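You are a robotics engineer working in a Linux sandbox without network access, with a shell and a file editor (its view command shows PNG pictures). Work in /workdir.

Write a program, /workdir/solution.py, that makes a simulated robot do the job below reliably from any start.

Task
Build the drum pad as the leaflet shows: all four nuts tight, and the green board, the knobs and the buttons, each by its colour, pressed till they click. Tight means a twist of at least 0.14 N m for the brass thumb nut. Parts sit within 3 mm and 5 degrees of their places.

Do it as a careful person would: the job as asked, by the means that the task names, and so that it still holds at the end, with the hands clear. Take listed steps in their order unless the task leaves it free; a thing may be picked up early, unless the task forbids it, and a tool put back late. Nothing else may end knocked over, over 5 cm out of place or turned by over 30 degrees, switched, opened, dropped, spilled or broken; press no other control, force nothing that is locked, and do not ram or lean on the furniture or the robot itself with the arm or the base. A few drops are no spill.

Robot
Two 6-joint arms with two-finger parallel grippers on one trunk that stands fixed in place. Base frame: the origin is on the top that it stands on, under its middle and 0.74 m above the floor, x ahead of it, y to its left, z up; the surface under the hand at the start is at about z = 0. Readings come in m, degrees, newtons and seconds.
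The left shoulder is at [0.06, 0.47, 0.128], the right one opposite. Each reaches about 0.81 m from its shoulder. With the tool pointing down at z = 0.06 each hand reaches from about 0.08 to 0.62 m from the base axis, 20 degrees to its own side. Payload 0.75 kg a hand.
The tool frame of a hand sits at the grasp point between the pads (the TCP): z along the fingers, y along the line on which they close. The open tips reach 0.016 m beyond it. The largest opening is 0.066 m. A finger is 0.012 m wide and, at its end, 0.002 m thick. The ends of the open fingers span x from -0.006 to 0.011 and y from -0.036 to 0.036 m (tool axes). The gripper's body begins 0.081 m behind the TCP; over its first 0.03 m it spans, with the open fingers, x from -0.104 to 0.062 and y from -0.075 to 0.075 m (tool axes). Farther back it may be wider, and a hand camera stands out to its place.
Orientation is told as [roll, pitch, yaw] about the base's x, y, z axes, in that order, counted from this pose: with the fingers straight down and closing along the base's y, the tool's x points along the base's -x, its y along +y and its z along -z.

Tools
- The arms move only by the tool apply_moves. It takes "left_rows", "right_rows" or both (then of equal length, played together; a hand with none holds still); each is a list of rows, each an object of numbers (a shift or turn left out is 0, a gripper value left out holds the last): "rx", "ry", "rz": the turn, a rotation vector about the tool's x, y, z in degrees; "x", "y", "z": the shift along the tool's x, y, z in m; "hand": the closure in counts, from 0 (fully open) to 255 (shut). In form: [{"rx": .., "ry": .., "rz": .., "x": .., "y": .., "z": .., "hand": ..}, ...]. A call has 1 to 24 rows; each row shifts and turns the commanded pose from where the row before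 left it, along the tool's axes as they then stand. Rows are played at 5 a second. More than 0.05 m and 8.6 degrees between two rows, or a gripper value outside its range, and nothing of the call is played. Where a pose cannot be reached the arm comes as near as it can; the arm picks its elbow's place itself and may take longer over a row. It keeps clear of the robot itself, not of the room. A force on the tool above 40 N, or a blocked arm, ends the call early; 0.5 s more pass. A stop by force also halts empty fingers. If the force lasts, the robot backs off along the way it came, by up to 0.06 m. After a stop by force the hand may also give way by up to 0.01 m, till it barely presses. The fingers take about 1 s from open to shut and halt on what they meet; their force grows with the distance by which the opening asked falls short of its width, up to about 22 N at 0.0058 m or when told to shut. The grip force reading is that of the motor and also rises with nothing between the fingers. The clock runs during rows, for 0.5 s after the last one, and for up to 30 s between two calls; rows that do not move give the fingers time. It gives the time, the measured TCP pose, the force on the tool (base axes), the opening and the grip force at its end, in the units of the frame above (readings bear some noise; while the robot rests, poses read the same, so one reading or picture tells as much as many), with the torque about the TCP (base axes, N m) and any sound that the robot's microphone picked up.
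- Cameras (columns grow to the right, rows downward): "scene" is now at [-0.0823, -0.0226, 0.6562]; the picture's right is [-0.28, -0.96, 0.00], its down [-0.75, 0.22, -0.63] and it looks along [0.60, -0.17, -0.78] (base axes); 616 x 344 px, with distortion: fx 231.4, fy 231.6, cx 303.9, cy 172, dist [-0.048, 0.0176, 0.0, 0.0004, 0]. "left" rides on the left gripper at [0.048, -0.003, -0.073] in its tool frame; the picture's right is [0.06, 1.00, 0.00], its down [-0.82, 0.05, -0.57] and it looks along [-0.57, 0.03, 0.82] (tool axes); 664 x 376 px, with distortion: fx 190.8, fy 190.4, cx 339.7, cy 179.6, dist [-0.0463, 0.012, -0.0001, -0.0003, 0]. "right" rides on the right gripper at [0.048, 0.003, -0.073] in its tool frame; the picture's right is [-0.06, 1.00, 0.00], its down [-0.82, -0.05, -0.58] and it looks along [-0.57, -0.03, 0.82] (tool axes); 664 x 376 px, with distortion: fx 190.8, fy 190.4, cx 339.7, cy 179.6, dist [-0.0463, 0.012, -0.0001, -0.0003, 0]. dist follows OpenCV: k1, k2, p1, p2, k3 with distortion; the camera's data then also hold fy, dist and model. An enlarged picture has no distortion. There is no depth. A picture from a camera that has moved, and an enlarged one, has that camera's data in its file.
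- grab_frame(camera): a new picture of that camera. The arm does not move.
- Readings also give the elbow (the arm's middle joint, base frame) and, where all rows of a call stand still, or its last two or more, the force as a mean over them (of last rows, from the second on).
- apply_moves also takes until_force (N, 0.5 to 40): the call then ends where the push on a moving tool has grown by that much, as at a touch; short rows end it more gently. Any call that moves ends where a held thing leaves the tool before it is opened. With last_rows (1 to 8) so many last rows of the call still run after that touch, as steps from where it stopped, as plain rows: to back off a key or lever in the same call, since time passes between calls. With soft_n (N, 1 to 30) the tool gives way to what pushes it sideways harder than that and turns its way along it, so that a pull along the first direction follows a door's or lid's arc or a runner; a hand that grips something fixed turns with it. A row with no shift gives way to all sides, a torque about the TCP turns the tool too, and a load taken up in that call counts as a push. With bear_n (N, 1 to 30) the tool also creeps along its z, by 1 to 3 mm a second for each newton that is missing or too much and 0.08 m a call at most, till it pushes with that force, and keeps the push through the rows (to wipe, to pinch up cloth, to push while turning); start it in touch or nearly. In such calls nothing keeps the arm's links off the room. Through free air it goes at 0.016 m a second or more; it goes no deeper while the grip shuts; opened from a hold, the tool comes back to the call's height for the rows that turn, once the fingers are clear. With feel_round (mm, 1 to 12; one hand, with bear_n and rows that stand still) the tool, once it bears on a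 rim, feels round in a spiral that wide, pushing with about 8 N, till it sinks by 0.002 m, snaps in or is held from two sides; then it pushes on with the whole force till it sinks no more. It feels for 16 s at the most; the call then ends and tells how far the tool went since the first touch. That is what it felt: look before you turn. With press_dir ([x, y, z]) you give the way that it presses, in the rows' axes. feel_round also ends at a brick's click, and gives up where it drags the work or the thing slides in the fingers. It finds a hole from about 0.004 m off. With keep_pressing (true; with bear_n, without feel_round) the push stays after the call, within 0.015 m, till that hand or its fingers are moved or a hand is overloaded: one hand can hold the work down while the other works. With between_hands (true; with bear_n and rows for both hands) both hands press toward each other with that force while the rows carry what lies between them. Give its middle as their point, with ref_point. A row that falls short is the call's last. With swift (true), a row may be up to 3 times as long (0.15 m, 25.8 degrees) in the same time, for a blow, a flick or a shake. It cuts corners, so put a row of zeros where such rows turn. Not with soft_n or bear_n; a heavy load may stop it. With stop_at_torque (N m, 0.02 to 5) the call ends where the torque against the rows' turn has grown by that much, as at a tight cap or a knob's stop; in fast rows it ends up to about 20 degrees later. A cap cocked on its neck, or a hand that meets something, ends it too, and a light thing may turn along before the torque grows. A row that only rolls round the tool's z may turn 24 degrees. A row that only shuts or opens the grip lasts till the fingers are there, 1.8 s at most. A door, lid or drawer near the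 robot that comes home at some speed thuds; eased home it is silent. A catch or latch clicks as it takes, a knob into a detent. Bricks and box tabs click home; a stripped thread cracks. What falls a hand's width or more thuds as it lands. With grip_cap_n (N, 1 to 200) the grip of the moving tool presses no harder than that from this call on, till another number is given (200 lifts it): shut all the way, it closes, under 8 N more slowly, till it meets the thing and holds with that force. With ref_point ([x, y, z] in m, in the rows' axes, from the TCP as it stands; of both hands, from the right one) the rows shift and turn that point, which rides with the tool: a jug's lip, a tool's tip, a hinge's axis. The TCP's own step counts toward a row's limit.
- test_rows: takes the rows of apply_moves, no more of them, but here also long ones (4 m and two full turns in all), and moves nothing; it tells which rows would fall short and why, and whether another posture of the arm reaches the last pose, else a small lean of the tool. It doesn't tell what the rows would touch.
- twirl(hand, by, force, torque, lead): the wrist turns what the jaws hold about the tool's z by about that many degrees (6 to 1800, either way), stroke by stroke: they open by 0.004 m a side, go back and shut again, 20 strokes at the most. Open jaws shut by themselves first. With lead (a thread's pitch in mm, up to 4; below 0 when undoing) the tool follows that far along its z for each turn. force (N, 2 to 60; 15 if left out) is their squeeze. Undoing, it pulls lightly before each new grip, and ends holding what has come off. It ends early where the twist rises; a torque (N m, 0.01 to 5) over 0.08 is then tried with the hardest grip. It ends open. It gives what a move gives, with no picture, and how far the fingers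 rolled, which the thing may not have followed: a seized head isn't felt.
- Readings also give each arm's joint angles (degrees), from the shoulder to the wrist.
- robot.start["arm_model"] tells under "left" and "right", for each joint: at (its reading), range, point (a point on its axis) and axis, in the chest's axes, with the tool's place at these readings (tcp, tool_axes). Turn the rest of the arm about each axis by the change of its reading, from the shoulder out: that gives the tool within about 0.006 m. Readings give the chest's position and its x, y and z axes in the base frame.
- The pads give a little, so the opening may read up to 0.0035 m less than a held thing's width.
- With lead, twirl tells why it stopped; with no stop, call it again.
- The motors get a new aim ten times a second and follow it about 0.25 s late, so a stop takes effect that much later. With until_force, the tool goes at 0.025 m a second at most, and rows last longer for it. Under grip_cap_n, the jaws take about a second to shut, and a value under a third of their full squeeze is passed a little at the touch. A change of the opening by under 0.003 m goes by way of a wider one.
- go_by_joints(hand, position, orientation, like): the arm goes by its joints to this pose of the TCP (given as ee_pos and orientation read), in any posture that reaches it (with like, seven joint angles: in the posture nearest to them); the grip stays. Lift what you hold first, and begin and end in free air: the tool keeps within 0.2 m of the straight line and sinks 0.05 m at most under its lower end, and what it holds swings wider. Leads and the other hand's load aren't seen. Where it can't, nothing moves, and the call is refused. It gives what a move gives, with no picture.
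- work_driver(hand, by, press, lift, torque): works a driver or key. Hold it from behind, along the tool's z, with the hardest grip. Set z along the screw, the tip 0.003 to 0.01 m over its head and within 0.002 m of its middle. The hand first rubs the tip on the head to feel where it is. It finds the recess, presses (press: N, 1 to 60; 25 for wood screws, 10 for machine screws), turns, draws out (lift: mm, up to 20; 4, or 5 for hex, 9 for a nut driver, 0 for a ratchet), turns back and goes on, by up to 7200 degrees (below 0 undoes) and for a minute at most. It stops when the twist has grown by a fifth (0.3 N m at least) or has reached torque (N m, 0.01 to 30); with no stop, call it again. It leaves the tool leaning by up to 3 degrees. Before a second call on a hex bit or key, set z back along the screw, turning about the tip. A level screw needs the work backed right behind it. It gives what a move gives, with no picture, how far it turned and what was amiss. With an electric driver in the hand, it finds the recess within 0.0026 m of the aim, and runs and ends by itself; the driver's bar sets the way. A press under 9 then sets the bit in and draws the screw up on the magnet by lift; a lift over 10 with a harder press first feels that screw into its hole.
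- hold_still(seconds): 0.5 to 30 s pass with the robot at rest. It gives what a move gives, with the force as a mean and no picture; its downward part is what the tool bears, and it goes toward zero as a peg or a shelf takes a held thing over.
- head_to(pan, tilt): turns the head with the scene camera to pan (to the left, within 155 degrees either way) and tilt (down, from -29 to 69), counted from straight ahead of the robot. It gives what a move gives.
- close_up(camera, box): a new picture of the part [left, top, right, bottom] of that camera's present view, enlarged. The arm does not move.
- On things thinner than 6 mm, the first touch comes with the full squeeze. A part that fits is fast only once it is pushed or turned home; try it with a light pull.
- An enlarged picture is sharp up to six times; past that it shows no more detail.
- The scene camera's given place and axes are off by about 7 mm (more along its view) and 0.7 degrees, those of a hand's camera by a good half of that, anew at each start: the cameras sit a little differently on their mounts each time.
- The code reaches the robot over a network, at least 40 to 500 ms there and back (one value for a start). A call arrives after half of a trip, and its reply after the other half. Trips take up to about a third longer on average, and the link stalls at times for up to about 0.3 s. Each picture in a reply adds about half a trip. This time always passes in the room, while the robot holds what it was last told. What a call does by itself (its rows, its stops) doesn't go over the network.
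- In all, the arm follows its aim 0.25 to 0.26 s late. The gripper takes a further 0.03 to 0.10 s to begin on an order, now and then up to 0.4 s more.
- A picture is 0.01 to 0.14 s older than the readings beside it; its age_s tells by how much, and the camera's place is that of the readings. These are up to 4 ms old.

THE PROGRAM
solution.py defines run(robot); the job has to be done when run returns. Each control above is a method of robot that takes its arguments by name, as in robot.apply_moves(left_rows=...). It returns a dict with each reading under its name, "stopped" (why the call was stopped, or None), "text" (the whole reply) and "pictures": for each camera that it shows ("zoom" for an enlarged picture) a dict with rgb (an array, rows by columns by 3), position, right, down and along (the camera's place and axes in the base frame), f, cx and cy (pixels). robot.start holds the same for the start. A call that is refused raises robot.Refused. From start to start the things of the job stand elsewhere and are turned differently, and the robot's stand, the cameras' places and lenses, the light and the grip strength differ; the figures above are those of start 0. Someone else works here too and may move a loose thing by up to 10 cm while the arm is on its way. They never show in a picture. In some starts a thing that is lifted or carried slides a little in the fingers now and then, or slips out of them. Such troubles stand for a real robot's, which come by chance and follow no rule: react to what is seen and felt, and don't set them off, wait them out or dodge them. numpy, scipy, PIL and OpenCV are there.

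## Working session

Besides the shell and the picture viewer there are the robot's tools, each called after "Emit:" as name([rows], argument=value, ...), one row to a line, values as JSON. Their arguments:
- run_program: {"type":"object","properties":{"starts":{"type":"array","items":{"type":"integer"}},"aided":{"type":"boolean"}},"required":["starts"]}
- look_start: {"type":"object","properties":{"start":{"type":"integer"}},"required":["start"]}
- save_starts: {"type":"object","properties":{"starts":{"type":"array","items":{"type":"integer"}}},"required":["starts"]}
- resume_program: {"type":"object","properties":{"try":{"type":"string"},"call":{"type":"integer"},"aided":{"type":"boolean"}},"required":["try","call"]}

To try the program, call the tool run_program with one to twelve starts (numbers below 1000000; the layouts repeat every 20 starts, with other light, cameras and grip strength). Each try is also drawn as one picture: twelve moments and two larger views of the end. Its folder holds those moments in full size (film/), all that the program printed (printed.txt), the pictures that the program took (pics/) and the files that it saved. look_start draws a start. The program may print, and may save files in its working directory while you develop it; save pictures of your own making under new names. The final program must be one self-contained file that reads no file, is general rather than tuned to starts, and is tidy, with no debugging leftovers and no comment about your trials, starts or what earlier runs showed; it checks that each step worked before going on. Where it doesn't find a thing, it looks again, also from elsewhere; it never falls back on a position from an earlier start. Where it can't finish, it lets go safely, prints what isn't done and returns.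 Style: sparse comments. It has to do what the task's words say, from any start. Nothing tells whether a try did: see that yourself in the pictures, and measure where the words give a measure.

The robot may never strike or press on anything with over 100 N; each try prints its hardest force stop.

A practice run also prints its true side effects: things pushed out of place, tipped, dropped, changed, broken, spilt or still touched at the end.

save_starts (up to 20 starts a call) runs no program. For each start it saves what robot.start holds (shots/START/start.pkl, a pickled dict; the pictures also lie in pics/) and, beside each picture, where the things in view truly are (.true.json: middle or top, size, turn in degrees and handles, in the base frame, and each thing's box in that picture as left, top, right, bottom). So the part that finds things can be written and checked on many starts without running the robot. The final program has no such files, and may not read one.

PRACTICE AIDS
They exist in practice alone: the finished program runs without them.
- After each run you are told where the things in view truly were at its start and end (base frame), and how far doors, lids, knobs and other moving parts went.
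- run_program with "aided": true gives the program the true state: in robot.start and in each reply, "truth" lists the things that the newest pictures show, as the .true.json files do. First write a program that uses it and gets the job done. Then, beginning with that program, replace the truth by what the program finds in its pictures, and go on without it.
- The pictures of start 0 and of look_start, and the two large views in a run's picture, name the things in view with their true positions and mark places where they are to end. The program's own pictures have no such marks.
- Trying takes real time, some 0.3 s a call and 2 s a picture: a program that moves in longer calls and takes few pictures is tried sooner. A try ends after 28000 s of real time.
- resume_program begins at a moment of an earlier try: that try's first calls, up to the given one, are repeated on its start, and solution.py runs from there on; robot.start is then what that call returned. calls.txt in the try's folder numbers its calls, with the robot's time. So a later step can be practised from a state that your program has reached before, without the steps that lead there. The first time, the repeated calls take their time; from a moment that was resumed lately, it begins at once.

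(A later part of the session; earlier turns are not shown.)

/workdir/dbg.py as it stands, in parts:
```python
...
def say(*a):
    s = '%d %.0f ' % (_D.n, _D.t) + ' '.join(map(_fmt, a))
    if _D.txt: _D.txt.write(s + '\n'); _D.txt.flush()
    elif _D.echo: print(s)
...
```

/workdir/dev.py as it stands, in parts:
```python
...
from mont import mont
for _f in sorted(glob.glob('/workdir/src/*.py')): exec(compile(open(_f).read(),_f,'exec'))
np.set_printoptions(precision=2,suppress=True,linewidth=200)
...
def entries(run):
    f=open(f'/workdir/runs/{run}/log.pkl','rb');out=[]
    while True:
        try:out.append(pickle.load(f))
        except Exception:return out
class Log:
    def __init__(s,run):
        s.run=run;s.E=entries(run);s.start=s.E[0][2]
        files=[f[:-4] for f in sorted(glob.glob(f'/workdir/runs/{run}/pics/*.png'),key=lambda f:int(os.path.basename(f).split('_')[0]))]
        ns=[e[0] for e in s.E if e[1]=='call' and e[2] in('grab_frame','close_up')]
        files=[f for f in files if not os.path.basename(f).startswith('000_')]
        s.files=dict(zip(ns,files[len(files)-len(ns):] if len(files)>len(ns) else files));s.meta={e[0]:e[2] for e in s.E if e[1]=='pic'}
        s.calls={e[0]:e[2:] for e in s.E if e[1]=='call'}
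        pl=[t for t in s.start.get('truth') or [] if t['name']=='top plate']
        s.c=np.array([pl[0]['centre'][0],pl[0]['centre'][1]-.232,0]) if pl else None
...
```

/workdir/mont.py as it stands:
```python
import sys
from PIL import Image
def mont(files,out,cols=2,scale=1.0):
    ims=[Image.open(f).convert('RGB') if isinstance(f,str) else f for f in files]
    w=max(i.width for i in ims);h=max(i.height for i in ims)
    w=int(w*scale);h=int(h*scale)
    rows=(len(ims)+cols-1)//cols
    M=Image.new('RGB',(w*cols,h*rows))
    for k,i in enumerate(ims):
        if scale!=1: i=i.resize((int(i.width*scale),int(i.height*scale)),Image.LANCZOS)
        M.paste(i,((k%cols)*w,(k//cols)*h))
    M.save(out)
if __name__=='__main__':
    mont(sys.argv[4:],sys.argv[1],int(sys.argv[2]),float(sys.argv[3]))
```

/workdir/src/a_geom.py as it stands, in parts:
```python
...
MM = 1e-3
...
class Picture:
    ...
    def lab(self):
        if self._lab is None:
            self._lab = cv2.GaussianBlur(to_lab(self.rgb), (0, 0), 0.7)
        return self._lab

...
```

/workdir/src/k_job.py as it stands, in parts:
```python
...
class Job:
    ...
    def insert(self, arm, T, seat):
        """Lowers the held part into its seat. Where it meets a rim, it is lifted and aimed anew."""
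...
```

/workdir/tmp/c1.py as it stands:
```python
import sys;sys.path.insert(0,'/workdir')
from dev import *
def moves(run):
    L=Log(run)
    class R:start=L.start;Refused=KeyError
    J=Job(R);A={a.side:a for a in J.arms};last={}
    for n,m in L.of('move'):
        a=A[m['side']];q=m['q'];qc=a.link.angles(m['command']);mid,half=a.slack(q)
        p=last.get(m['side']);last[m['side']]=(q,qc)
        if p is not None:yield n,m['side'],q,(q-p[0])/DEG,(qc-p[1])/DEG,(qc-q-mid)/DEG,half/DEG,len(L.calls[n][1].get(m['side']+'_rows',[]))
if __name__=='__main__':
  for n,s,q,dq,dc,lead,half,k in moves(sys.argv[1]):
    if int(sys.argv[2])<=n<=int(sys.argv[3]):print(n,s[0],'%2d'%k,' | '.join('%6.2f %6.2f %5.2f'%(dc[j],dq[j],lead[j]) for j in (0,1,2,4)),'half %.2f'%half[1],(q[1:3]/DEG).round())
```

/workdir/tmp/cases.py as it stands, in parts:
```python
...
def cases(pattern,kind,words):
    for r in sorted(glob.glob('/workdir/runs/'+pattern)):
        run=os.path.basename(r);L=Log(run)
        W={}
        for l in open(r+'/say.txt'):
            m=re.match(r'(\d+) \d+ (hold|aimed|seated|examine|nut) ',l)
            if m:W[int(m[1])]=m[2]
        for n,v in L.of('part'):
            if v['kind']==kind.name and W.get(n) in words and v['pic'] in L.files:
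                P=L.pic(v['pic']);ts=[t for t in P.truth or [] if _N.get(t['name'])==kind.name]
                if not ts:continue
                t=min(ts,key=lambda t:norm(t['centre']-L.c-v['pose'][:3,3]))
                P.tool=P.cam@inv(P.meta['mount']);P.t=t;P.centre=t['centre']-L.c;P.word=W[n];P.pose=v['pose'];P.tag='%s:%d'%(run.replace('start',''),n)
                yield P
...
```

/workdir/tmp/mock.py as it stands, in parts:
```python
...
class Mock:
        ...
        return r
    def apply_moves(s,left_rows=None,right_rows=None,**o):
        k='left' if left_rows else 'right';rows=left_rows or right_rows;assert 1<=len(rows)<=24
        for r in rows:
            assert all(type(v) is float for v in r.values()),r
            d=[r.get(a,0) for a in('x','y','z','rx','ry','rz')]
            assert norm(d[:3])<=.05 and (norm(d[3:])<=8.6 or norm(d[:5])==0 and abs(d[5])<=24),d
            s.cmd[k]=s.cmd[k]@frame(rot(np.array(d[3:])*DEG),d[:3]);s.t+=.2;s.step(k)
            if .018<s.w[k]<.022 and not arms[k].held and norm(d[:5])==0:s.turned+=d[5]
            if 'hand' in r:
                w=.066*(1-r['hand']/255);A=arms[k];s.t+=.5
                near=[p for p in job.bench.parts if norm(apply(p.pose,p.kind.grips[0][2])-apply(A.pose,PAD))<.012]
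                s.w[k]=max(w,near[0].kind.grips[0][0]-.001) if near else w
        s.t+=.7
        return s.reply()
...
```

```bash
cd /workdir/tmp && cat > c2.py <<'E'
"""when did the plate move"""
import sys;sys.path.insert(0,'/workdir')
from dev import *
import re
for r in sorted(glob.glob('/workdir/runs/'+sys.argv[1])):
    L=Log(os.path.basename(r));lab={}
    for l in open(r+'/say.txt'):
        m=re.match(r'(\d+) \d+ ===== (.*)',l)
        if m:lab[int(m[1])]=m[2]
    on=[n for n,v in lab.items() if v=='placed top plate'];last=None;out={}
    if not on:on=[0]
    for n,(name,k,rep) in L.calls.items():
        if n<on[0]:continue
        t=[t for t in rep.get('truth') or [] if t['name']=='top plate']
        if not t:continue
        p=np.r_[np.array(t[0]['centre'][:2])/MM,t[0]['yaw']]
        if last is not None and np.abs(p-last).sum()>1.5:
            rows=k.get('left_rows') or k.get('right_rows') or [];rz=sum(x.get('rz',0) for x in rows)
            what='close' if rows and rows[0].get('hand')==255 else 'open' if rows and 'hand' in rows[0] else 'stroke' if rz>50 else 'back' if rz<-20 else 'tug' if rz>8 else name[:5]
            out.setdefault(lab[max(m for m in lab if m<n)].replace('placed ','')[:11],[]).append('%d %s %s'%(n,what,','.join('%d'%round(v) for v in p-last)))
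            last=p
        if last is None:last=p
    print(r[-2:],' || '.join(k+': '+'; '.join(v[:9]) for k,v in out.items()))
E
python3 c2.py '021*'
```

```text
55 top plate 0: 133 apply -2,-233,0; 136 apply 1,-2,0; 138 apply 0,3,0; 144 apply 1,1,1; 145 apply 1,-1,0; 147 apply -2,-1,-1; 149 apply 2,-1,0; 157 apply -2,2,0; 159 apply -1,1,0 || back left n: 256 back 2,1,0; 261 stroke -1,-1,0; 296 back 1,1,0; 304 open 0,-2,0; 311 close 0,2,0; 314 tug -1,-1,0; 317 open 1,1,0 || back right : 716 back -11,-7,-8
80 top plate 0: 176 apply -1,-234,0; 181 apply 1,3,0; 182 apply 1,-1,0; 187 apply 0,-2,1; 192 apply -1,1,-1; 194 apply -1,1,0; 196 apply 1,-1,0; 201 apply 0,1,1; 203 apply 0,-1,-1 || back left n: 241 stroke 1,0,-1; 242 open -1,1,0; 263 back -1,-2,0; 278 stroke 1,2,-1; 279 open 1,0,1; 280 back 0,-2,0; 294 close -2,0,0; 296 stroke 1,1,-1; 298 back 1,-1,1 || back right : 652 back -9,-6,-7
81 top plate 0: 135 apply -1,-1,0; 137 apply 1,-232,0; 140 apply -1,1,0; 143 apply 2,0,0; 145 apply 1,-2,1; 147 apply -2,1,0; 150 apply 1,1,0; 153 apply 0,-2,-1; 154 apply 0,2,0 || back left n: 231 stroke -2,-1,0; 233 back 2,2,0
82 top plate 0: 131 apply -2,0,0; 133 apply 4,-231,0; 136 apply -3,-1,0; 138 apply 1,-1,0; 142 apply 1,1,0; 143 apply 0,-1,1; 144 apply -1,1,0; 148 apply 1,-1,0; 154 apply -1,0,-1 || back left n: 253 stroke -1,-1,0; 255 back 1,1,0 || back right : 619 back -1,-2,-1; 642 apply -2,-1,-1; 643 apply -2,-1,-1; 658 back -1,-1,-1; 661 apply -2,-1,-1; 721 tug -1,0,-1
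83 top plate 0: 121 apply -1,-233,0; 127 apply 1,1,0; 128 apply 1,-1,0; 130 apply 1,0,1; 131 apply 1,-1,-1; 132 apply -1,1,0; 133 apply -1,1,1; 137 apply -1,-1,0; 139 apply 1,0,-1 || back left n: 205 back 1,1,-1; 231 open 0,-2,0; 244 back 0,2,0; 249 close -1,-1,0; 252 open 1,-1,0; 266 back 0,2,0; 282 stroke -2,-2,0
84 top plate 0: 120 apply -1,1,0; 122 apply -1,-233,0; 127 apply 2,0,0; 129 apply 0,-2,0; 130 apply 0,3,0; 131 apply 1,-1,0; 132 apply -1,-1,0 || back left n: 175 back 1,2,0; 206 open 0,-2,0; 207 go_by -1,1,0; 208 back 1,-1,0; 218 back 0,2,0; 233 stroke -2,-2,0
86 top plate 0: 132 apply -1,1,0; 134 apply 2,-233,0; 137 apply -1,1,0; 140 apply 1,-2,0; 141 apply -1,1,0; 149 apply 1,-1,0 || back left n: 240 back 0,2,0; 245 stroke -2,-2,0; 247 back 2,2,0; 254 stroke -2,-2,0; 256 back 2,2,0; 262 stroke -1,-2,0 || back right : 708 back -2,-1,-2; 711 apply -2,-1,-1; 740 apply -3,-2,-1; 746 back -9,-3,-6; 778 back -5,-2,-3
87 top plate 0: 134 apply 1,-233,0; 139 apply -1,1,0; 142 apply 2,-2,0; 145 apply -2,3,0; 147 apply 1,-2,0; 156 apply -1,1,0; 162 apply 1,-1,0 || back left n: 224 back 0,2,0; 247 stroke -1,-1,0 || back right : 634 back -3,-2,-3; 660 apply -1,-1,-1; 661 apply -2,-1,-1; 683 apply -4,-1,-2
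88 top plate 0: 122 apply -2,0,0; 124 apply 1,-231,0; 130 apply 1,-1,0; 134 apply 1,-1,0 || back left n: 210 stroke -1,0,-1 || back right : 652 apply -4,-2,-2; 683 back -1,0,-1; 686 apply -2,-2,-1
90 top plate 0: 111 apply -2,1,0; 113 apply 0,-234,0; 118 apply 3,1,0; 119 apply 1,-1,0; 122 apply -2,1,0; 125 apply -1,1,0; 127 apply 2,-2,0; 132 apply -1,1,0; 136 apply 1,-1,0 || back left n: 199 back 1,-3,-2; 201 apply 3,-3,-2; 204 close 1,-1,-1; 224 stroke 0,2,0; 226 back 0,-5,-2; 250 stroke 1,1,0; 251 open -1,0,1; 257 apply 1,1,0; 265 back 1,-3,-2
91 top plate 0: 132 apply -2,-232,0; 135 apply 2,0,0; 141 apply -1,1,0; 143 apply 1,-1,0; 147 open -1,-1,0 || back left n: 182 stroke 1,1,1; 183 open 1,-1,-1; 204 back 0,2,0; 211 open -1,-2,0; 212 back 1,2,0; 217 stroke -2,-2,0; 219 back 2,2,0; 227 open 0,-2,0; 228 back 0,2,0
94 top plate 0: 119 apply -1,-1,0; 121 apply 1,-231,0; 131 apply -1,1,0; 132 apply 2,-1,0; 136 apply -1,0,1 || back left n: 196 stroke 0,-1,-1 || back right : 601 back -1,-1,-1; 618 back -1,-1,-1; 621 apply -3,-1,-2; 640 apply -2,-1,-1; 641 apply -2,-1,-1
```

```bash
cd /workdir && cat > tmp/s.sh <<'E'
#!/bin/sh
# s.sh RUN_START from to [width]
awk -v a=$2 -v b=$3 '$1>=a && $1<=b' /workdir/runs/$(echo $1 | sed 's/_/_start/')/say.txt | grep -v "stops so far: [0-9]*$" | sed 's/np.float64//g' | cut -c1-${4:-150}
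E
chmod +x tmp/s.sh; tmp/s.sh 021_94 588 625; cd tmp;  python3 c1.py 021_start94 588 625 | cut -c1-100; ./s.sh 021_55 703 717;  python3 c1.py 021_start55 710 717| cut -c1-120
```

```text
588 819   creep [-0.7 -0.4 -1.3] miss [-0.1 -0.9 -1.9]
591 825   turn 315.39 twist 0.064 20.30 [1.3 -0.6 6.6] 157.46 TRUE[65.0 -85.0 68.0] yaw 148 tilt 0
594 829 nut 0.55 [64.3 -85.0 61.6] 0.13 ERR[-0.7 -0.0 0.1] tilt 0/0 foot 61
595 831   creep [-0.4 0.7 3.1] miss [0.3 -0.6 -0.8]
596 832   creep [-0.3 0.6 0.8] miss [-0.4 -0.0 -0.8]
599 838   turn 315.32 twist 0.114 20.30 [0.5 -0.4 8.0] 157.28 TRUE[65.0 -85.0 67.0] yaw -122 tilt 0
602 843 nut 0.57 [61.8 -87.4 61.0] 0.19 ERR[-0.2 -0.4 0.5] tilt 0/0 foot 61
603 844   creep [-3.1 -1.7 2.6] miss [-0.5 0.8 0.1]
604 846   creep [0.5 -0.8 -0.1] miss [-0.4 0.8 0.3]
605 847   creep [0.4 -0.8 -0.3] miss [-0.6 0.4 0.7]
608 853   turn 315.84 twist 0.066 20.30 [-0.3 -0.1 9.1] 156.90 TRUE[62.0 -87.0 67.0] yaw -29 tilt 0
611 857 nut 0.61 [61.4 -87.5 60.3] 0.02 ERR[-0.6 -0.4 -0.2] tilt 0/0 foot 60
612 859   creep [-3.3 1.9 1.5] miss [0.9 -1.2 1.3]
613 860   creep [-0.9 1.2 -1.3] miss [0.0 -0.4 -0.7]
616 866   turn 315.08 twist 0.084 20.60 [-0.6 -0.7 7.9] 157.36 TRUE[62.0 -87.0 66.0] yaw 22 tilt 0
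619 871 nut 0.57 [58.9 -88.9 59.7] 0.05 ERR[-1.1 0.1 0.2] tilt 0/0 foot 60
620 874   creep [-26.1 10.9 1.7] miss [24.0 -12.1 2.9]
621 877   creep [-24.0 12.1 -2.9] miss [-6.4 1.5 2.6]
622 878   creep [6.4 -1.5 -2.6] miss [-7.5 1.0 -1.0]
625 881    > apply_moves stopped in row 3 (right hand): the torque grew by the amount asked; the commanded pose is now the measured one
625 881 STOPPED stopped in row 3 (right hand): the torque grew by the amount asked; the commanded pose is now the measured one stopped in row 3 (right
625 881   turn 313.94 twist -0.108 20.30 [4.4 -1.9 8.6] -144.61 TRUE[54.0 -92.0 66.0] yaw 67 tilt 0
588 r  3   0.03  -0.04  0.49 |  -0.18   0.06 -0.47 |   0.25   0.51  0.92 |  -0.07  -0.15 -0.45 half 
589 r  1   0.00   0.05  0.44 |   0.00  -0.07 -0.40 |   0.00   0.13  0.78 |   0.00  -0.16 -0.29 half 
590 r  1  -0.17   0.01  0.26 |   1.08   0.03  0.65 |  -0.30  -0.03  0.52 |  -0.04   0.00 -0.33 half 
591 r 14   0.00  -0.06  0.33 |   0.00  -0.11  0.76 |   0.00   0.38  0.14 |   0.00  -0.34  0.01 half 
592 r  1   0.00   0.01  0.31 |   0.00   0.06  0.71 |   0.00  -0.10  0.24 |   0.00  -0.07  0.08 half 
593 r 14   0.00   0.04  0.27 |   0.00   0.31  0.40 |  -0.00  -0.49  0.73 |   0.00   0.44 -0.36 half 
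595 r  4  -0.13  -0.00  0.15 |   0.60   0.32  0.67 |  -2.04  -1.04 -0.28 |   1.45   1.03  0.06 half 
596 r  3   0.41   0.10  0.46 |   0.05   0.01  0.71 |  -0.25  -0.02 -0.51 |   0.18   0.01  0.23 half 
597 r  1   0.00  -0.08  0.54 |   0.00  -0.06  0.77 |   0.00   0.12 -0.63 |   0.00  -0.10  0.32 half 
598 r  1  -0.30   0.01  0.24 |   0.04   0.02  0.79 |   0.55  -0.04 -0.04 |  -0.22   0.02  0.09 half 
599 r 14   0.00  -0.04  0.28 |   0.00   0.20  0.59 |   0.00  -0.23  0.19 |   0.00   0.16 -0.07 half 
600 r  1   0.00   0.01  0.28 |   0.00  -0.00  0.59 |   0.00   0.08  0.12 |   0.00  -0.11  0.03 half 
601 r 14   0.00  -0.08  0.35 |   0.00   0.05  0.54 |   0.00   0.13 -0.02 |   0.00  -0.10  0.14 half 
603 r  4   0.25   0.20  0.41 |  -0.54   0.00 -0.00 |  -1.00  -0.51 -0.51 |   1.52   1.35  0.30 half 
604 r  3  -0.54  -0.01 -0.12 |  -0.13   0.02 -0.16 |   0.06  -0.08 -0.37 |   0.10   0.06  0.34 half 
605 r  3  -0.09   0.01 -0.22 |  -0.06   0.01 -0.22 |  -0.05  -0.07 -0.35 |   0.11   0.20  0.25 half 
606 r  1   0.00  -0.09 -0.14 |   0.00  -0.04 -0.18 |   0.00   0.09 -0.44 |   0.00  -0.23  0.49 half 
607 r  1   0.13   0.01 -0.02 |   0.96   0.05  0.73 |   0.51  -0.06  0.13 |  -0.36   0.01  0.13 half 
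608 r 14   0.00   0.01 -0.03 |   0.00   0.09  0.64 |   0.00  -0.01  0.14 |   0.00   0.02  0.11 half 
609 r  1   0.00  -0.03  0.00 |   0.00  -0.06  0.70 |   0.00   0.15 -0.01 |   0.00  -0.21  0.32 half 
610 r 14   0.00  -0.27  0.27 |   0.00   0.06  0.64 |   0.00   0.19 -0.20 |   0.00  -0.11  0.43 half 
612 r  4   0.32   0.22  0.36 |   0.17   0.03  0.77 |  -0.83  -0.59 -0.44 |   0.64   0.88  0.19 half 
613 r  3   0.15   0.14  0.38 |   0.31   0.33  0.76 |  -0.17  -0.22 -0.39 |  -0.15   0.12 -0.08 half 
614 r  1   0.00  -0.03  0.41 |   0.00  -0.05  0.81 |   0.00   0.12 -0.51 |   0.00  -0.39  0.31 half 
615 r  1  -0.25   0.00  0.16 |   0.05   0.00  0.86 |   0.55   0.02  0.02 |  -0.36  -0.02 -0.03 half 
616 r 14   0.00  -0.00  0.16 |   0.00   0.19  0.68 |   0.00  -0.23  0.26 |   0.00   0.14 -0.17 half 
617 r  1   0.00   0.20 -0.04 |   0.00   0.04  0.64 |   0.00  -0.06  0.32 |   0.00   0.15 -0.32 half 
618 r 14   0.00  -2.40  2.35 |   0.00   0.11  0.54 |   0.00  -0.13  0.44 |   0.00  -1.24  0.93 half 
620 r 12   0.40  -0.06  2.81 |  -0.30   0.86 -0.63 |  -3.10  -2.46 -0.19 |   3.37   2.99  1.29 half 
621 r 12   2.74   3.48  2.06 |  -2.35  -2.70 -0.30 |   5.55   5.05  0.32 |  -3.36  -2.28  0.21 half 
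622 r  5  -1.06  -0.05  1.04 |   0.41  -0.02  0.13 |   1.14   0.73  0.74 |  -1.48  -0.49 -0.78 half 
623 r  1   0.00  -0.61  1.65 |   0.00  -0.09  0.22 |   0.00   0.20  0.54 |   0.00  -0.04 -0.75 half 
624 r  1  -0.39   0.00  1.26 |   0.89   0.00  1.11 |  -0.23   0.01  0.29 |   0.09  -0.02 -0.65 half 
625 r 14  -1.32  -0.05  0.00 |  -1.11  -0.00  0.00 |  -0.31  -0.02 -0.00 |   0.62  -0.02 -0.00 half 
703 975   turn 9.00 twist 0.094 21.00 [3.7 -0.3 10.0] -42.00 TRUE[65.0 -85.0 67.0] yaw -150 tilt 0
704 976   turn 9.00 twist 0.090 21.00 [3.7 -0.4 9.9] -33.00 TRUE[65.0 -85.0 67.0] yaw -159 tilt 0
705 977   turn 9.00 twist 0.079 21.00 [3.8 -0.2 9.6] -23.95 TRUE[65.0 -85.0 67.0] yaw -168 tilt 0
708 980 nut 0.65 [65.1 -85.4 60.3] 0.05 ERR[0.0 -0.4 -0.2] tilt 0/0 foot 60
709 981   creep [-0.9 -2.1 1.2] miss [-0.1 1.2 -1.2]
710 982   creep [0.1 -1.2 1.2] miss [-1.0 -0.2 0.3]
711 984   creep [1.0 0.2 -0.3] miss [1.0 0.6 -0.1]
714 990   turn 315.84 twist 0.094 20.40 [-0.5 -0.1 8.6] 157.18 TRUE[65.0 -85.0 66.0] yaw -120 tilt 0
717 995 nut 0.19 [58.9 -97.0 67.6] 0.08 ERR[16.9 3.0 8.1] tilt 0/0 foot 59
717 995 TROUBLE the nut isn't on its stud
717 995 ===== back right nut 1
710 r  3   0.21  -0.03 -0.01 |  -0.23  -0.06  0.18 |  -0.23  -0.17 -0.59 |   0.45   0.64  0.40 half 0.79 [62. 28.]
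711 r  3  -0.28  -0.09 -0.20 |   0.16   0.16  0.19 |   0.31  -0.23 -0.05 |  -0.46  -0.33  0.27 half 0.79 [62. 27.]
712 r  1   0.00   0.07 -0.28 |   0.00  -0.14  0.32 |   0.00   0.26 -0.31 |   0.00   0.00  0.27 half 0.79 [62. 28.]
713 r  1   0.29   0.01  0.01 |   0.35  -0.16  0.83 |   0.39   0.30 -0.22 |   0.12  -0.23  0.62 half 0.79 [61. 28.]
714 r 14   0.00  -0.02  0.03 |   0.00   0.64  0.19 |   0.00  -1.05  0.82 |   0.00   0.72 -0.10 half 0.80 [62. 27.]
715 r  1   0.00   0.09 -0.07 |   0.00  -0.04  0.23 |   0.00   0.17  0.65 |   0.00   0.05 -0.15 half 0.79 [62. 27.]
716 r 14   0.00  -0.05 -0.02 |   0.00  -0.13  0.36 |   0.00   0.21  0.44 |   0.00  -0.16  0.01 half 0.79 [62. 27.]
```

```bash
cd /workdir && ls && wc -l src/*.py && cat src/j_wrench.py
```

```text
__pycache__
build.py
dbg.py
dev.py
exp
mont.py
pics
runs
shots
solution.py
src
start0
tmp
   207 src/a_geom.py
   211 src/b_edges.py
    57 src/c_kin.py
    66 src/d_kit.py
   150 src/e_parts.py
   110 src/f_bench.py
   385 src/g_arm.py
    79 src/h_head.py
   184 src/i_find.py
   163 src/j_plan.py
    97 src/j_wrench.py
   368 src/k_job.py
  2077 total


# ---------------------------------------------------------------- turning a thumb nut

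TIGHT, WRIST_DRAG, SWING, NUT_GAP = 0.14, 0.07, 158 * DEG, 0.031
NUT_SEATED = (LID_LEVEL + PLATE_THICK) * MM


class Wrench:
    """Runs a nut down its stud and tightens it. twists are those read in tugs, less the wrist's own drag."""

    def __init__(self, arm, nut):
        self.arm, self.nut = arm, nut
        self.twists, self.limit = [], 0.06

    @property
    def gap(self):
        return self.nut.pose[2, 3] - NUT_SEATED

    def hold_point(self):
        return self.nut.pose[:3, 3] * [1, 1, 0] + EZ * (NUT_SEATED + max(2.2 * MM, self.gap) + 0.007)

    def pose(self, height):
        """The most upright pose in reach, wound back for a stroke."""
        for lean in np.arange(16) * DEG:
            T = self.arm.over(self.hold_point() + EZ * height, lean) @ frame(turn_z(-150 * DEG), -0.009 * EZ)
            if self.arm.solve(T)[2] > 20 * DEG:
                return T
        raise Trouble("the nut is out of reach")

    def measure(self):
        nut = self.nut
        pic = self.arm.zoom(nut.middle, 0.028)
        seen = near_pose(pic, NUT, [nut.pose], spread(3, 0.5), slack=0.014)
        say("nut", seen.merit, seen.pose[:3, 3] / MM, seen.tilt / DEG, versus(seen, pic))  #dbg
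        if seen.merit < 0.3:
            raise Trouble("the nut isn't on its stud")
        nut.pose = frame(None, seen.pose[:3, 3])

    def take(self, off_axis):
        arm = self.arm
        arm.settle(self.hold_point(), (off_axis, 0, 0.009), 0.7 * MM, 3)
        arm.set_opening(0)
        if abs(arm.width - 0.021) > 0.002:
            raise Trouble("the fingers missed the nut")
        arm.bear(MM)

    def turn(self, angle, **options):
        arm = self.arm
        stopped = arm.roll(angle, **options)["stopped"]
        say("  turn", angle / DEG, "twist %.3f" % arm.twist, arm.width / MM, apply(inv(arm.pose), self.nut.middle) / MM, arm.q[5] / DEG, nut_truth(self.nut.middle * [1, 1, 0]))  #dbg
        return bool(stopped)

    def wind_back(self, to):
        arm = self.arm
        arm.set_opening(NUT_GAP)
        if not arm.tracked:
            arm.regain_track()
        arm.roll(to - arm.q[5])
        self.measure()

    def stroke(self):
        """One swing of the wrist. Tells whether the twist has risen."""
        self.take(0.5 * MM)
        return self.turn(SWING - self.arm.q[5], stop_at_torque=self.limit + 0.06 * (self.gap > 2 * MM)) or self.arm.twist > 0.15

    def tug(self):
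        """Turns till the fingers slip, and tells whether the nut resists. It is taken off-centre, as it walks across them."""
        self.take(3.5 * MM)
        for _ in range(4):
            self.turn(9 * DEG)
            self.twists.append(self.arm.twist - WRIST_DRAG)
        return max(self.twists[-4:]) > 0.07

    def tight(self, margin):
        return self.gap < 2 * MM and sum(twist > TIGHT + margin for twist in self.twists) >= 3

    def tighten(self):
        arm = self.arm
        arm.travel(self.pose(0.03), NUT_GAP + 0.004)
        arm.look()
        self.measure()
        arm.slide(self.pose(0.014), self.pose(0.002), pace=0.008, rest=2)
        resists, tugs = False, 0
        for _ in range(24):
            if resists:
                resists = self.tug()
                tugs, self.limit = tugs + resists, self.limit + 0.02
            else:
                resists = self.stroke()
            self.wind_back(-60 * DEG if resists else -SWING)
            if tugs >= 2 and self.tight(0.04) or tugs >= 6:
                break
        arm.rise(0.03)
        say("twists", np.array(self.twists) * 100, self.gap / MM)  #dbg
        if not self.tight(0):
            raise Trouble("the nut isn't tight")
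```

```bash
cd /workdir && cat src/g_arm.py
```

```text
# ---------------------------------------------------------------- an arm

STIFFNESS = np.array([43.0, 265.0, 227.0, 78.0, 37.0, 10.4])
SAG = np.array([[0, 0, 0], [2.83, 1.83, 0.97], [0, 2.1, 0.15], [0, 0, 5.0], [0, 0, 2.0], [0, 0, 0]]) * DEG
WIDEST = 0.066
FINGER_BOX = [230, 110, 450, 235]
ERROR_SPREAD = np.r_[np.array([3, 1, 1, 3, 3, 3]) * DEG,
                     np.array([10, 10, 4]) * MM, np.full(3, DEG), np.full(3, 1.5 * MM), np.full(3, 0.3 * DEG)]


def closure(width):
    return float(np.clip(255 * (1 - width / WIDEST), 0, 255))


class Arm:
    """One arm. q is its joint angles as read, command the pose that the rows have led to.

    error holds the offsets of the joints, of the arm's foot and of the hand, as learnt from pictures.
    """

    def __init__(self, robot, side, bench):
        self.robot, self.side, self.bench = robot, side, bench
        self.link = Linkage(robot.start, side)
        self.lens = Picture(robot.start["pictures"][side])
        self.mount = inv(self.link.first_pose) @ self.lens.told
        self.error, self.doubt, self.sightings = np.zeros(18), np.diag(ERROR_SPREAD ** 2), []
        self.way, self.bias = np.zeros(6), np.zeros(6)
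        self.held, self.parked, self.calibrated = None, False, False
        self.random = np.random.default_rng(0)
        self.read(robot.start)
        self.lose_track()

    def read(self, reply):
        R = Rotation.from_euler("xyz", reply[self.side + "_orientation"], degrees=True).as_matrix() @ DOWN
        self.q = self.link.angles(frame(R, reply[self.side + "_ee_pos"]))
        self.width = reply[self.side + "_gripper_width"]
        self.force = np.array(reply[self.side + "_force"])
        self.twist = -float(R[:, 2] @ reply[self.side + "_ft_torque"])

    def call(self, control, **arguments):
        reply = self.bench.listen(getattr(self.robot, control)(**arguments))
        self.read(reply)
        return reply

    # Where the hand truly is.

    def foot(self):
        shoulder = frame(None, self.link.shoulder)
        return nudged(self.bench.base @ shoulder, self.error[6:12]) @ inv(shoulder)

    def true(self, q):
        return self.foot() @ self.link.pose(q + self.error[:6]) @ nudged(np.eye(4), self.error[12:])

    def solve(self, T):
        return self.link.angles(inv(self.foot()) @ T @ inv(nudged(np.eye(4), self.error[12:]))) - self.error[:6]

    def leeway(self, q):
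        """How far the joints are from their limits."""
        return float(np.minimum(q - self.link.LOW, self.link.HIGH - q).min())

    @property
    def pose(self):
        return self.true(self.q)

    @property
    def shoulder(self):
        return apply(self.foot(), self.link.shoulder)

    def bearing(self, point):
        d = point - self.shoulder
        return np.arctan2(d[1], d[0])

    def jacobian(self, q, point=(0, 0, 0)):
        return np.kron(np.eye(2), self.foot()[:3, :3]) @ self.link.jacobian(q + self.error[:6], point)

    def error_slopes(self, q):
        T = self.true(q)
        of_foot = np.eye(6)
        of_foot[:3, 3:] = np.cross(np.eye(3), T[:3, 3] - self.shoulder).T
        return np.hstack([self.jacobian(q), of_foot, np.kron(np.eye(2), T[:3, :3])])

    def pose_doubt(self):
        J = self.error_slopes(self.q)
        return J @ self.doubt @ J.T

    def learn(self, found):
        """Refits the error to all sightings, trusting those most that were made in a like posture."""
        self.sightings = (self.sightings + [(self.q, found)])[-50:]
        for _ in range(3 if len(self.sightings) < 8 else 2):
            H = np.diag(ERROR_SPREAD ** -2.0)
            b = -H @ self.error
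            for q, seen in self.sightings:
                apart = min(1.0, 0.25 + norm(q - self.q) / (25 * DEG))
                W = seen.info @ np.linalg.inv(np.eye(6) + np.linalg.inv(spread(0.7 * apart, 0.15 * apart)) @ seen.info)
                J, r = self.error_slopes(q), offset(seen.pose, self.true(q))
                W = W if seen is found else W / (1 + r @ W @ r / 30)
                H, b = H + J.T @ W @ J, b + J.T @ W @ r
            self.doubt = np.linalg.inv(H)
            self.error = self.error + self.doubt @ b

    # Pictures.

    def picture(self, box=None):
        if box is None:
            pic = Picture(self.bench.listen(self.robot.grab_frame(camera=self.side))["pictures"][self.side])
        else:
            pic = Picture(self.bench.listen(self.robot.close_up(camera=self.side, box=box))["pictures"]["zoom"])
        pic.cam, pic.height_doubt = self.pose @ self.mount, 0.4 * MM + 2 * np.sqrt(self.pose_doubt()[2, 2])
        mask = np.zeros((pic.h, pic.w), np.uint8)
        outline = np.array([(9.9, -0.6, 16), (16.5, 12.6, -14), (26, 150, -25), (-100, 150, -100),
                            (-40, 9, -95), (-12.1, 2.3, -14), (-2.3, -0.6, 16)]) * MM + EY * self.width / 2
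        for s in (1, -1):
            cv2.fillPoly(mask, [np.int32(pic.project(apply(inv(self.mount), outline * [1, s, 1])).round())], 1)
        pic.hidden = mask > 0
        note_picture(pic, self)  #dbg
        return pic

    def zoom(self, point, radius):
        return self.picture(self.lens.box_round(apply(inv(self.pose @ self.mount), point), radius))

    def find_fingers(self):
        """Measures how the camera sits on the hand."""
        pic = self.picture(FINGER_BOX)
        pic.hidden = None
        shape, prior = finger_shape(self.width), spread(3.5, 0.25)
        found = max((fit([(pic, np.eye(4))], shape, self.mount, prior, [30, 24, 16, 10, 6, 4, 2, 2], True,
                         shifted(self.mount, np.array([x, y, 0]) * MM)) for x in (-4, 1, 6) for y in (-4, 0, 4)),
                    key=lambda f: f.count)
        say("fingers", self.side, found.share, offset(found.pose, self.mount) / U6, offset(inv(self.link.pose(self.q)) @ pic.told, self.mount) / U6)  #dbg
        if found.share > 0.6:
            self.mount = found.pose
        return found.share > 0.6

    def look(self):
        """A whole picture, from which the arm also takes its bearings."""
        pic = self.picture()
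        self.carry_along()
        T, shape = self.pose, self.bench.sight()
        doubt = self.pose_doubt() + np.linalg.inv(spread(1.0, 0.25))
        blur = pic.f[0] * np.sqrt(np.diag(doubt)[:3].max() / 0.15 ** 2 + np.diag(doubt)[3:].max())
        guesses, reaches = [T], [4, 3, 2, 1.5]
        if blur > 3:
            guesses += [nudged(T, d) for d in self.random.multivariate_normal(np.zeros(6), 1.5 * doubt, int(min(30 * blur ** 2, 5000)))]
            guesses = [guesses[i] for i in likely_views(pic, shape, [G @ self.mount for G in guesses], 7 if blur > 6 else 2)]
            reaches = [10, 7, 5, 3, 2, 1.5]
        found = max((fit([(pic, self.mount)], shape, T, np.linalg.inv(4 * doubt), reaches, True, G) for G in guesses),
                    key=lambda f: f.count)
        pic.sure = found.share > 0.45 and found.count > (90 if blur > 6 else 25)
        say("look", self.side, blur, found.share, found.count, offset(found.pose, T) / U6, pic.sure)  #dbg
        if pic.sure:
            self.learn(found)
            pic.cam = self.pose @ self.mount
            self.carry_along()
        note_picture(pic, self, found)  #dbg
        return pic

    def carry_along(self):
        if self.held:
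            self.held.pose = self.pose @ self.held.in_hand

    # Moving. Each joint rests anywhere within a band of friction round its command.

    def slack(self, q):
        """The middle and the half width of the band by which the command leads each joint."""
        T, axes, origins = self.link.chain(q)
        ends = np.array([origins[1], origins[2], origins[3], T[:3, 3]])
        levers = np.cross(axes[:, None], np.diff(ends, axis=0))[..., 2]
        middle = (levers * SAG).sum(1)
        return middle, np.array([0.22, 0.16, 0.43, 0.08, 0.12, 0.16]) * DEG + np.abs(middle) * [0, 0.49, 0, 0, 0, 0]

    def lose_track(self):
        """After a move that the robot steered itself, the command is only roughly known."""
        self.command, self.tracked = self.link.pose(self.q + self.slack(self.q)[0]), False
        self.bias = np.zeros(6)

    def play(self, commands, width=None, rest=1, **options):
        """Leads the command through the given poses. Returns the last reply."""
        rows = []
        for T in commands:
            d, begin = offset(T, self.command), self.command
            rolls = norm(d[:3]) + norm(np.cross(d[3:], T[:3, 2])) < 1e-9
            pieces = int(max(norm(d[:3]) / 0.0495, norm(d[3:]) / ((23.9 if rolls else 8.5) * DEG))) + 1
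            for k in range(1, pieces + 1):
                goal = nudged(begin, d * k / pieces)
                step, self.command = inv(self.command) @ goal, goal
                numbers = np.r_[step[:3, 3], rotvec(step[:3, :3]) / DEG].round(6)
                rows.append(dict(zip(("x", "y", "z", "rx", "ry", "rz"), numbers.tolist())))
        rows += [{"x": 0.0} for _ in range(rest)]
        if width is not None:
            rows[0]["hand"] = closure(width)
        for k in range(0, len(rows), 24):
            reply = self.call("apply_moves", **{self.side + "_rows": rows[k:k + 24]}, **options)
            if reply["stopped"] or "out of reach" in reply["text"]:
                say("STOPPED", reply["stopped"], extra(reply))  #dbg
                self.lose_track()
                break
        note_move(self, reply)  #dbg
        self.carry_along()
        return reply

    def follow(self, path, width=None, rest=1):
        """Takes the joints along a path, with the command ahead of them by what friction takes."""
        commands, last = [], self.q
        for q in path:
            self.way = np.where(np.abs(q - last) > 0.03 * DEG, np.sign(q - last), self.way)
            middle, half = self.slack(q)
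            commands.append(self.link.pose(q + middle + half * self.way))
            last = q
        if self.play(commands, width, rest)["stopped"]:
            raise Trouble("the %s arm met something" % self.side)
        self.bias = last - self.q
        note_follow(self, last)  #dbg

    def slide(self, *poses, pace=0.012, width=None, rest=1):
        """Moves the hand in straight lines."""
        path = []
        for begin, T in zip((self.pose, *poses), poses):
            d = offset(T, begin)
            n = int(max(norm(d[:3]) / pace, norm(d[3:]) / (6 * DEG))) + 1
            path += [self.solve(nudged(begin, d * t)) for t in np.r_[0.1, 1:n + 1][bool(path):] / n]
        self.follow([q for q in path if self.leeway(q) > -3 * DEG] or [self.q], width, rest)

    def creep(self, goal, point=(0, 0, 0), pace=0.003, free=True):
        """Takes a point of the tool to a goal close by. Rows that only shift are followed most exactly."""
        middle, half = self.slack(self.q)
        J, q, command, commands = self.jacobian(self.q, point), self.q, self.command, []
        begin = apply(self.pose, point)
        n = int(norm(goal - begin) / pace) + 1
        for k in range(1, n + 1):
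            told = self.link.angles(command)
            per_shift = np.linalg.inv(self.link.jacobian(told))[:, :3]
            lead, wanted = told - middle - self.bias - q, begin + (goal - begin) * k / n - apply(self.true(q), point)
            best = np.zeros(3)
            for size in np.array([10, 5, 2, 0.7, 0.2]) * MM:
                shifts = np.vstack([best, best + self.random.normal(0, size, (400, 3))])
                leads = lead + shifts @ per_shift.T
                miss = (leads - np.clip(leads, -half, half)) @ J[:3].T - wanted
                best = shifts[np.argmin(miss ** 2 @ [1, 1, 0.5] + 0.015 * MM * np.linalg.norm(shifts, axis=1))]
            if self.leeway(self.link.angles(shifted(command, best))) < -4 * DEG:
                break
            command = shifted(command, best)
            aim = self.link.angles(command) - middle - self.bias
            q = np.clip(q, aim - half, aim + half)
            commands.append(command)
        if self.play(commands, rest=2)["stopped"]:
            raise Trouble("the %s arm met something" % self.side)
        if free:
            self.bias = self.bias + q - self.q
        say("  creep", (goal - begin) / MM, "miss", (apply(self.pose, point) - goal) / MM)  #dbg
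        return apply(self.pose, point) - goal

    def settle(self, goal, point=(0, 0, 0), within=0.5 * MM, tries=4):
        for _ in range(tries):
            if norm((apply(self.pose, point) - goal) * [1, 1, 0.4]) < within:
                break
            self.creep(goal, point)

    def outline(self, width):
        points, berth = hand_points(width)
        if self.held:
            load = apply(self.held.in_hand, self.held.kind.corners)
            points, berth = np.vstack([points, load]), np.r_[berth, np.zeros(len(load))]
        return points, berth

    def clearance(self, poses, width, blocks):
        points, berth = self.outline(width)
        poses = np.array(poses)
        X = points @ poses[:, :3, :3].transpose(0, 2, 1) + poses[:, None, :3, 3]
        return (distance(blocks, X) - berth).min(1)

    def route(self, q, width):
        """A path to q that arches over, or draws back from, what is in the way."""
        blocks = self.bench.obstacles(self.held)
        t = np.linspace(0, 1, 41)[:, None]
        straight, arch = self.q + (q - self.q) * (1 - np.cos(np.pi * t)) / 2, np.minimum(1.5 * np.sin(np.pi * t), 1)
        choices = []
        for up, back in ((0, 0), (3, 0), (6, 0), (10, 0), (6, 12), (16, 0), (12, 25), (24, 0), (24, 25)):
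            path = straight + arch * np.array([0, -up - 0.6 * back, back, 0, up - 0.4 * back, 0]) * DEG
            path = np.clip(path, np.minimum(self.link.LOW, straight), np.maximum(self.link.HIGH, straight))
            poses = np.array([self.true(p) for p in path])
            room = self.clearance(poses, width, blocks)
            from_ends = [room[k] - MM + 0.3 * np.linalg.norm(poses[:, :2, 3] - poses[k, :2, 3], axis=1) for k in (0, -1)]
            lack = (np.minimum(np.minimum(*from_ends), 0.022) - room).max()
            choices.append((lack, path, poses))
            if lack <= 0:
                break
        lack, path, poses = min(choices, key=lambda c: c[0])
        if lack > 0.015:
            raise Trouble("the %s arm has no clear way" % self.side)
        steps = [offset(B, A) for A, B in zip(poses, poses[1:])]
        gone = np.cumsum([0] + [max(norm(d[:3]) / 0.042, norm(d[3:]) / (7.8 * DEG), 1e-6) for d in steps])
        pace = np.r_[0.35, 0.7, np.ones(max(0, int(np.ceil(gone[-1] - 1.85)))), 0.6, 0.2]
        marks = np.cumsum(pace) / pace.sum() * gone[-1]
        return np.stack([np.interp(marks, gone, column) for column in path.T], 1)

    def regain_track(self):
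        T = self.link.pose(np.maximum(self.q + self.slack(self.q)[0], self.link.LOW))
        angles = Rotation.from_matrix(T[:3, :3] @ DOWN).as_euler("xyz", degrees=True)
        try:
            self.call("go_by_joints", hand=self.side, position=T[:3, 3].tolist(), orientation=angles.tolist())
            self.command, self.tracked = T, True
        except self.robot.Refused as refusal:
            say("REFUSED", refusal)  #dbg
            self.lose_track()

    def travel(self, T, width=None):
        """Moves the hand through free air."""
        self.parked = False
        if not self.tracked:
            self.regain_track()
        self.follow(self.route(self.solve(T), max(self.width, width or 0)), width)

    def over(self, point, lean=0.0, turn=0.0):
        """The tool pose at a point that leans outward and is turned from the arm's bearing by so much."""
        return frame(turn_z(self.bearing(point) + turn) @ turn_y(np.pi - lean), point)

    def view(self, point, height=0.06, lean=15):
        """Brings the hand over a point, leaning outward at least so much."""
        poses = [self.over(point + EZ * height, a * DEG) for a in range(lean, 50, 5)]
        poses = [T for T in poses if self.leeway(self.solve(T)) > 8 * DEG]
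        if poses:
            self.travel(poses[0], WIDEST)
        return bool(poses)

    def calibrate(self):
        inward = -np.sign(self.link.shoulder[1])
        for x, y in ((-0.12, -0.15), (-0.2, -0.22), (0, -0.2)):
            self.travel(self.over(np.array([x, y * inward, 0.17])), WIDEST)
            if self.find_fingers():
                break
        for x, y, z, lean, turn in ((-30, -30, 150, 14, 0), (-50, -100, 120, 0, 50), (0, 0, 120, 30, 0), (-20, -110, 120, 0, -50),
                                    (-60, -80, 190, 10, 0), (-90, -40, 150, 5, 20), (-30, -90, 140, 10, -20)):
            if len(self.sightings) < 4:
                self.travel(self.over(np.array([x, y * inward, z]) * MM, lean * DEG, turn * inward * DEG))
                self.look()
        if len(self.sightings) < 2:
            raise Trouble("the %s hand's camera doesn't find the case" % self.side)
        self.calibrated = True

    def park(self):
        if not self.parked:
            self.travel(self.over(apply(self.foot(), self.link.shoulder + [0.26, 0.07 * np.sign(self.link.shoulder[1]), 0.11])))
            self.parked = True

    def set_opening(self, width):
        self.play([], width)

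    def let_go(self, spare=0.01):
        self.set_opening(min(self.width + spare, WIDEST))
        if self.held:
            self.held.in_hand = self.held = None

    def rise(self, height, width=None):
        """Lifts the hand, leaning it outward as far as the arm's length demands."""
        if not self.tracked:
            self.regain_track()
        T = shifted(self.pose, EZ * height)
        across = heading(self.bearing(T[:3, 3]) - np.pi / 2)
        poses = [nudged(T, np.r_[0, 0, 0, across * lean * DEG]) for lean in (0, 1, 2, 4, 7)]
        self.slide(next((P for P in poses if self.solve(P)[2] > self.link.LOW[2]), poses[-1]), width=width)

    def roll(self, angle, **options):
        n = int(abs(angle) / (23.8 * DEG)) + 1
        return self.play([self.command @ frame(turn_z(angle * k / n)) for k in range(1, n + 1)], rest=0, **options)

    def bear(self, depth):
        """Eases all joints but the shoulder, which is ready to sink by depth."""
        middle, half = self.slack(self.q)
        lead = (half[1] - depth / self.jacobian(self.q)[2, 1]) * np.eye(6)[1]
        self.play([self.link.pose(self.q + middle + self.bias + lead)], rest=0)

    def press(self, point, most, depth):
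        """Bears down, by the shoulder alone and ever harder, until something is heard. Returns the force."""
        middle, half = self.slack(self.q)
        lever, heard, top = -self.jacobian(self.q, point)[2], len(self.bench.sounds), apply(self.pose, point)[2]
        lead = middle + self.bias + half * [0, 1, 0, 0, 0, 0]
        aim, force = self.q + lead, 0.0
        while force < most and len(self.bench.sounds) == heard and self.tracked and apply(self.pose, point)[2] > top - depth:
            aim[1] += (0.0012 if force < 7 else 0.003) / lever[1]
            force = max(0, (aim - lead - self.q)[1] * STIFFNESS[1] / lever[1])
            self.play([self.link.pose(aim + force * lever / STIFFNESS * [0, 0, 1, 1, 1, 0])])
            say("  press", force, apply(self.pose, point) / MM, self.force)  #dbg
        return force
```

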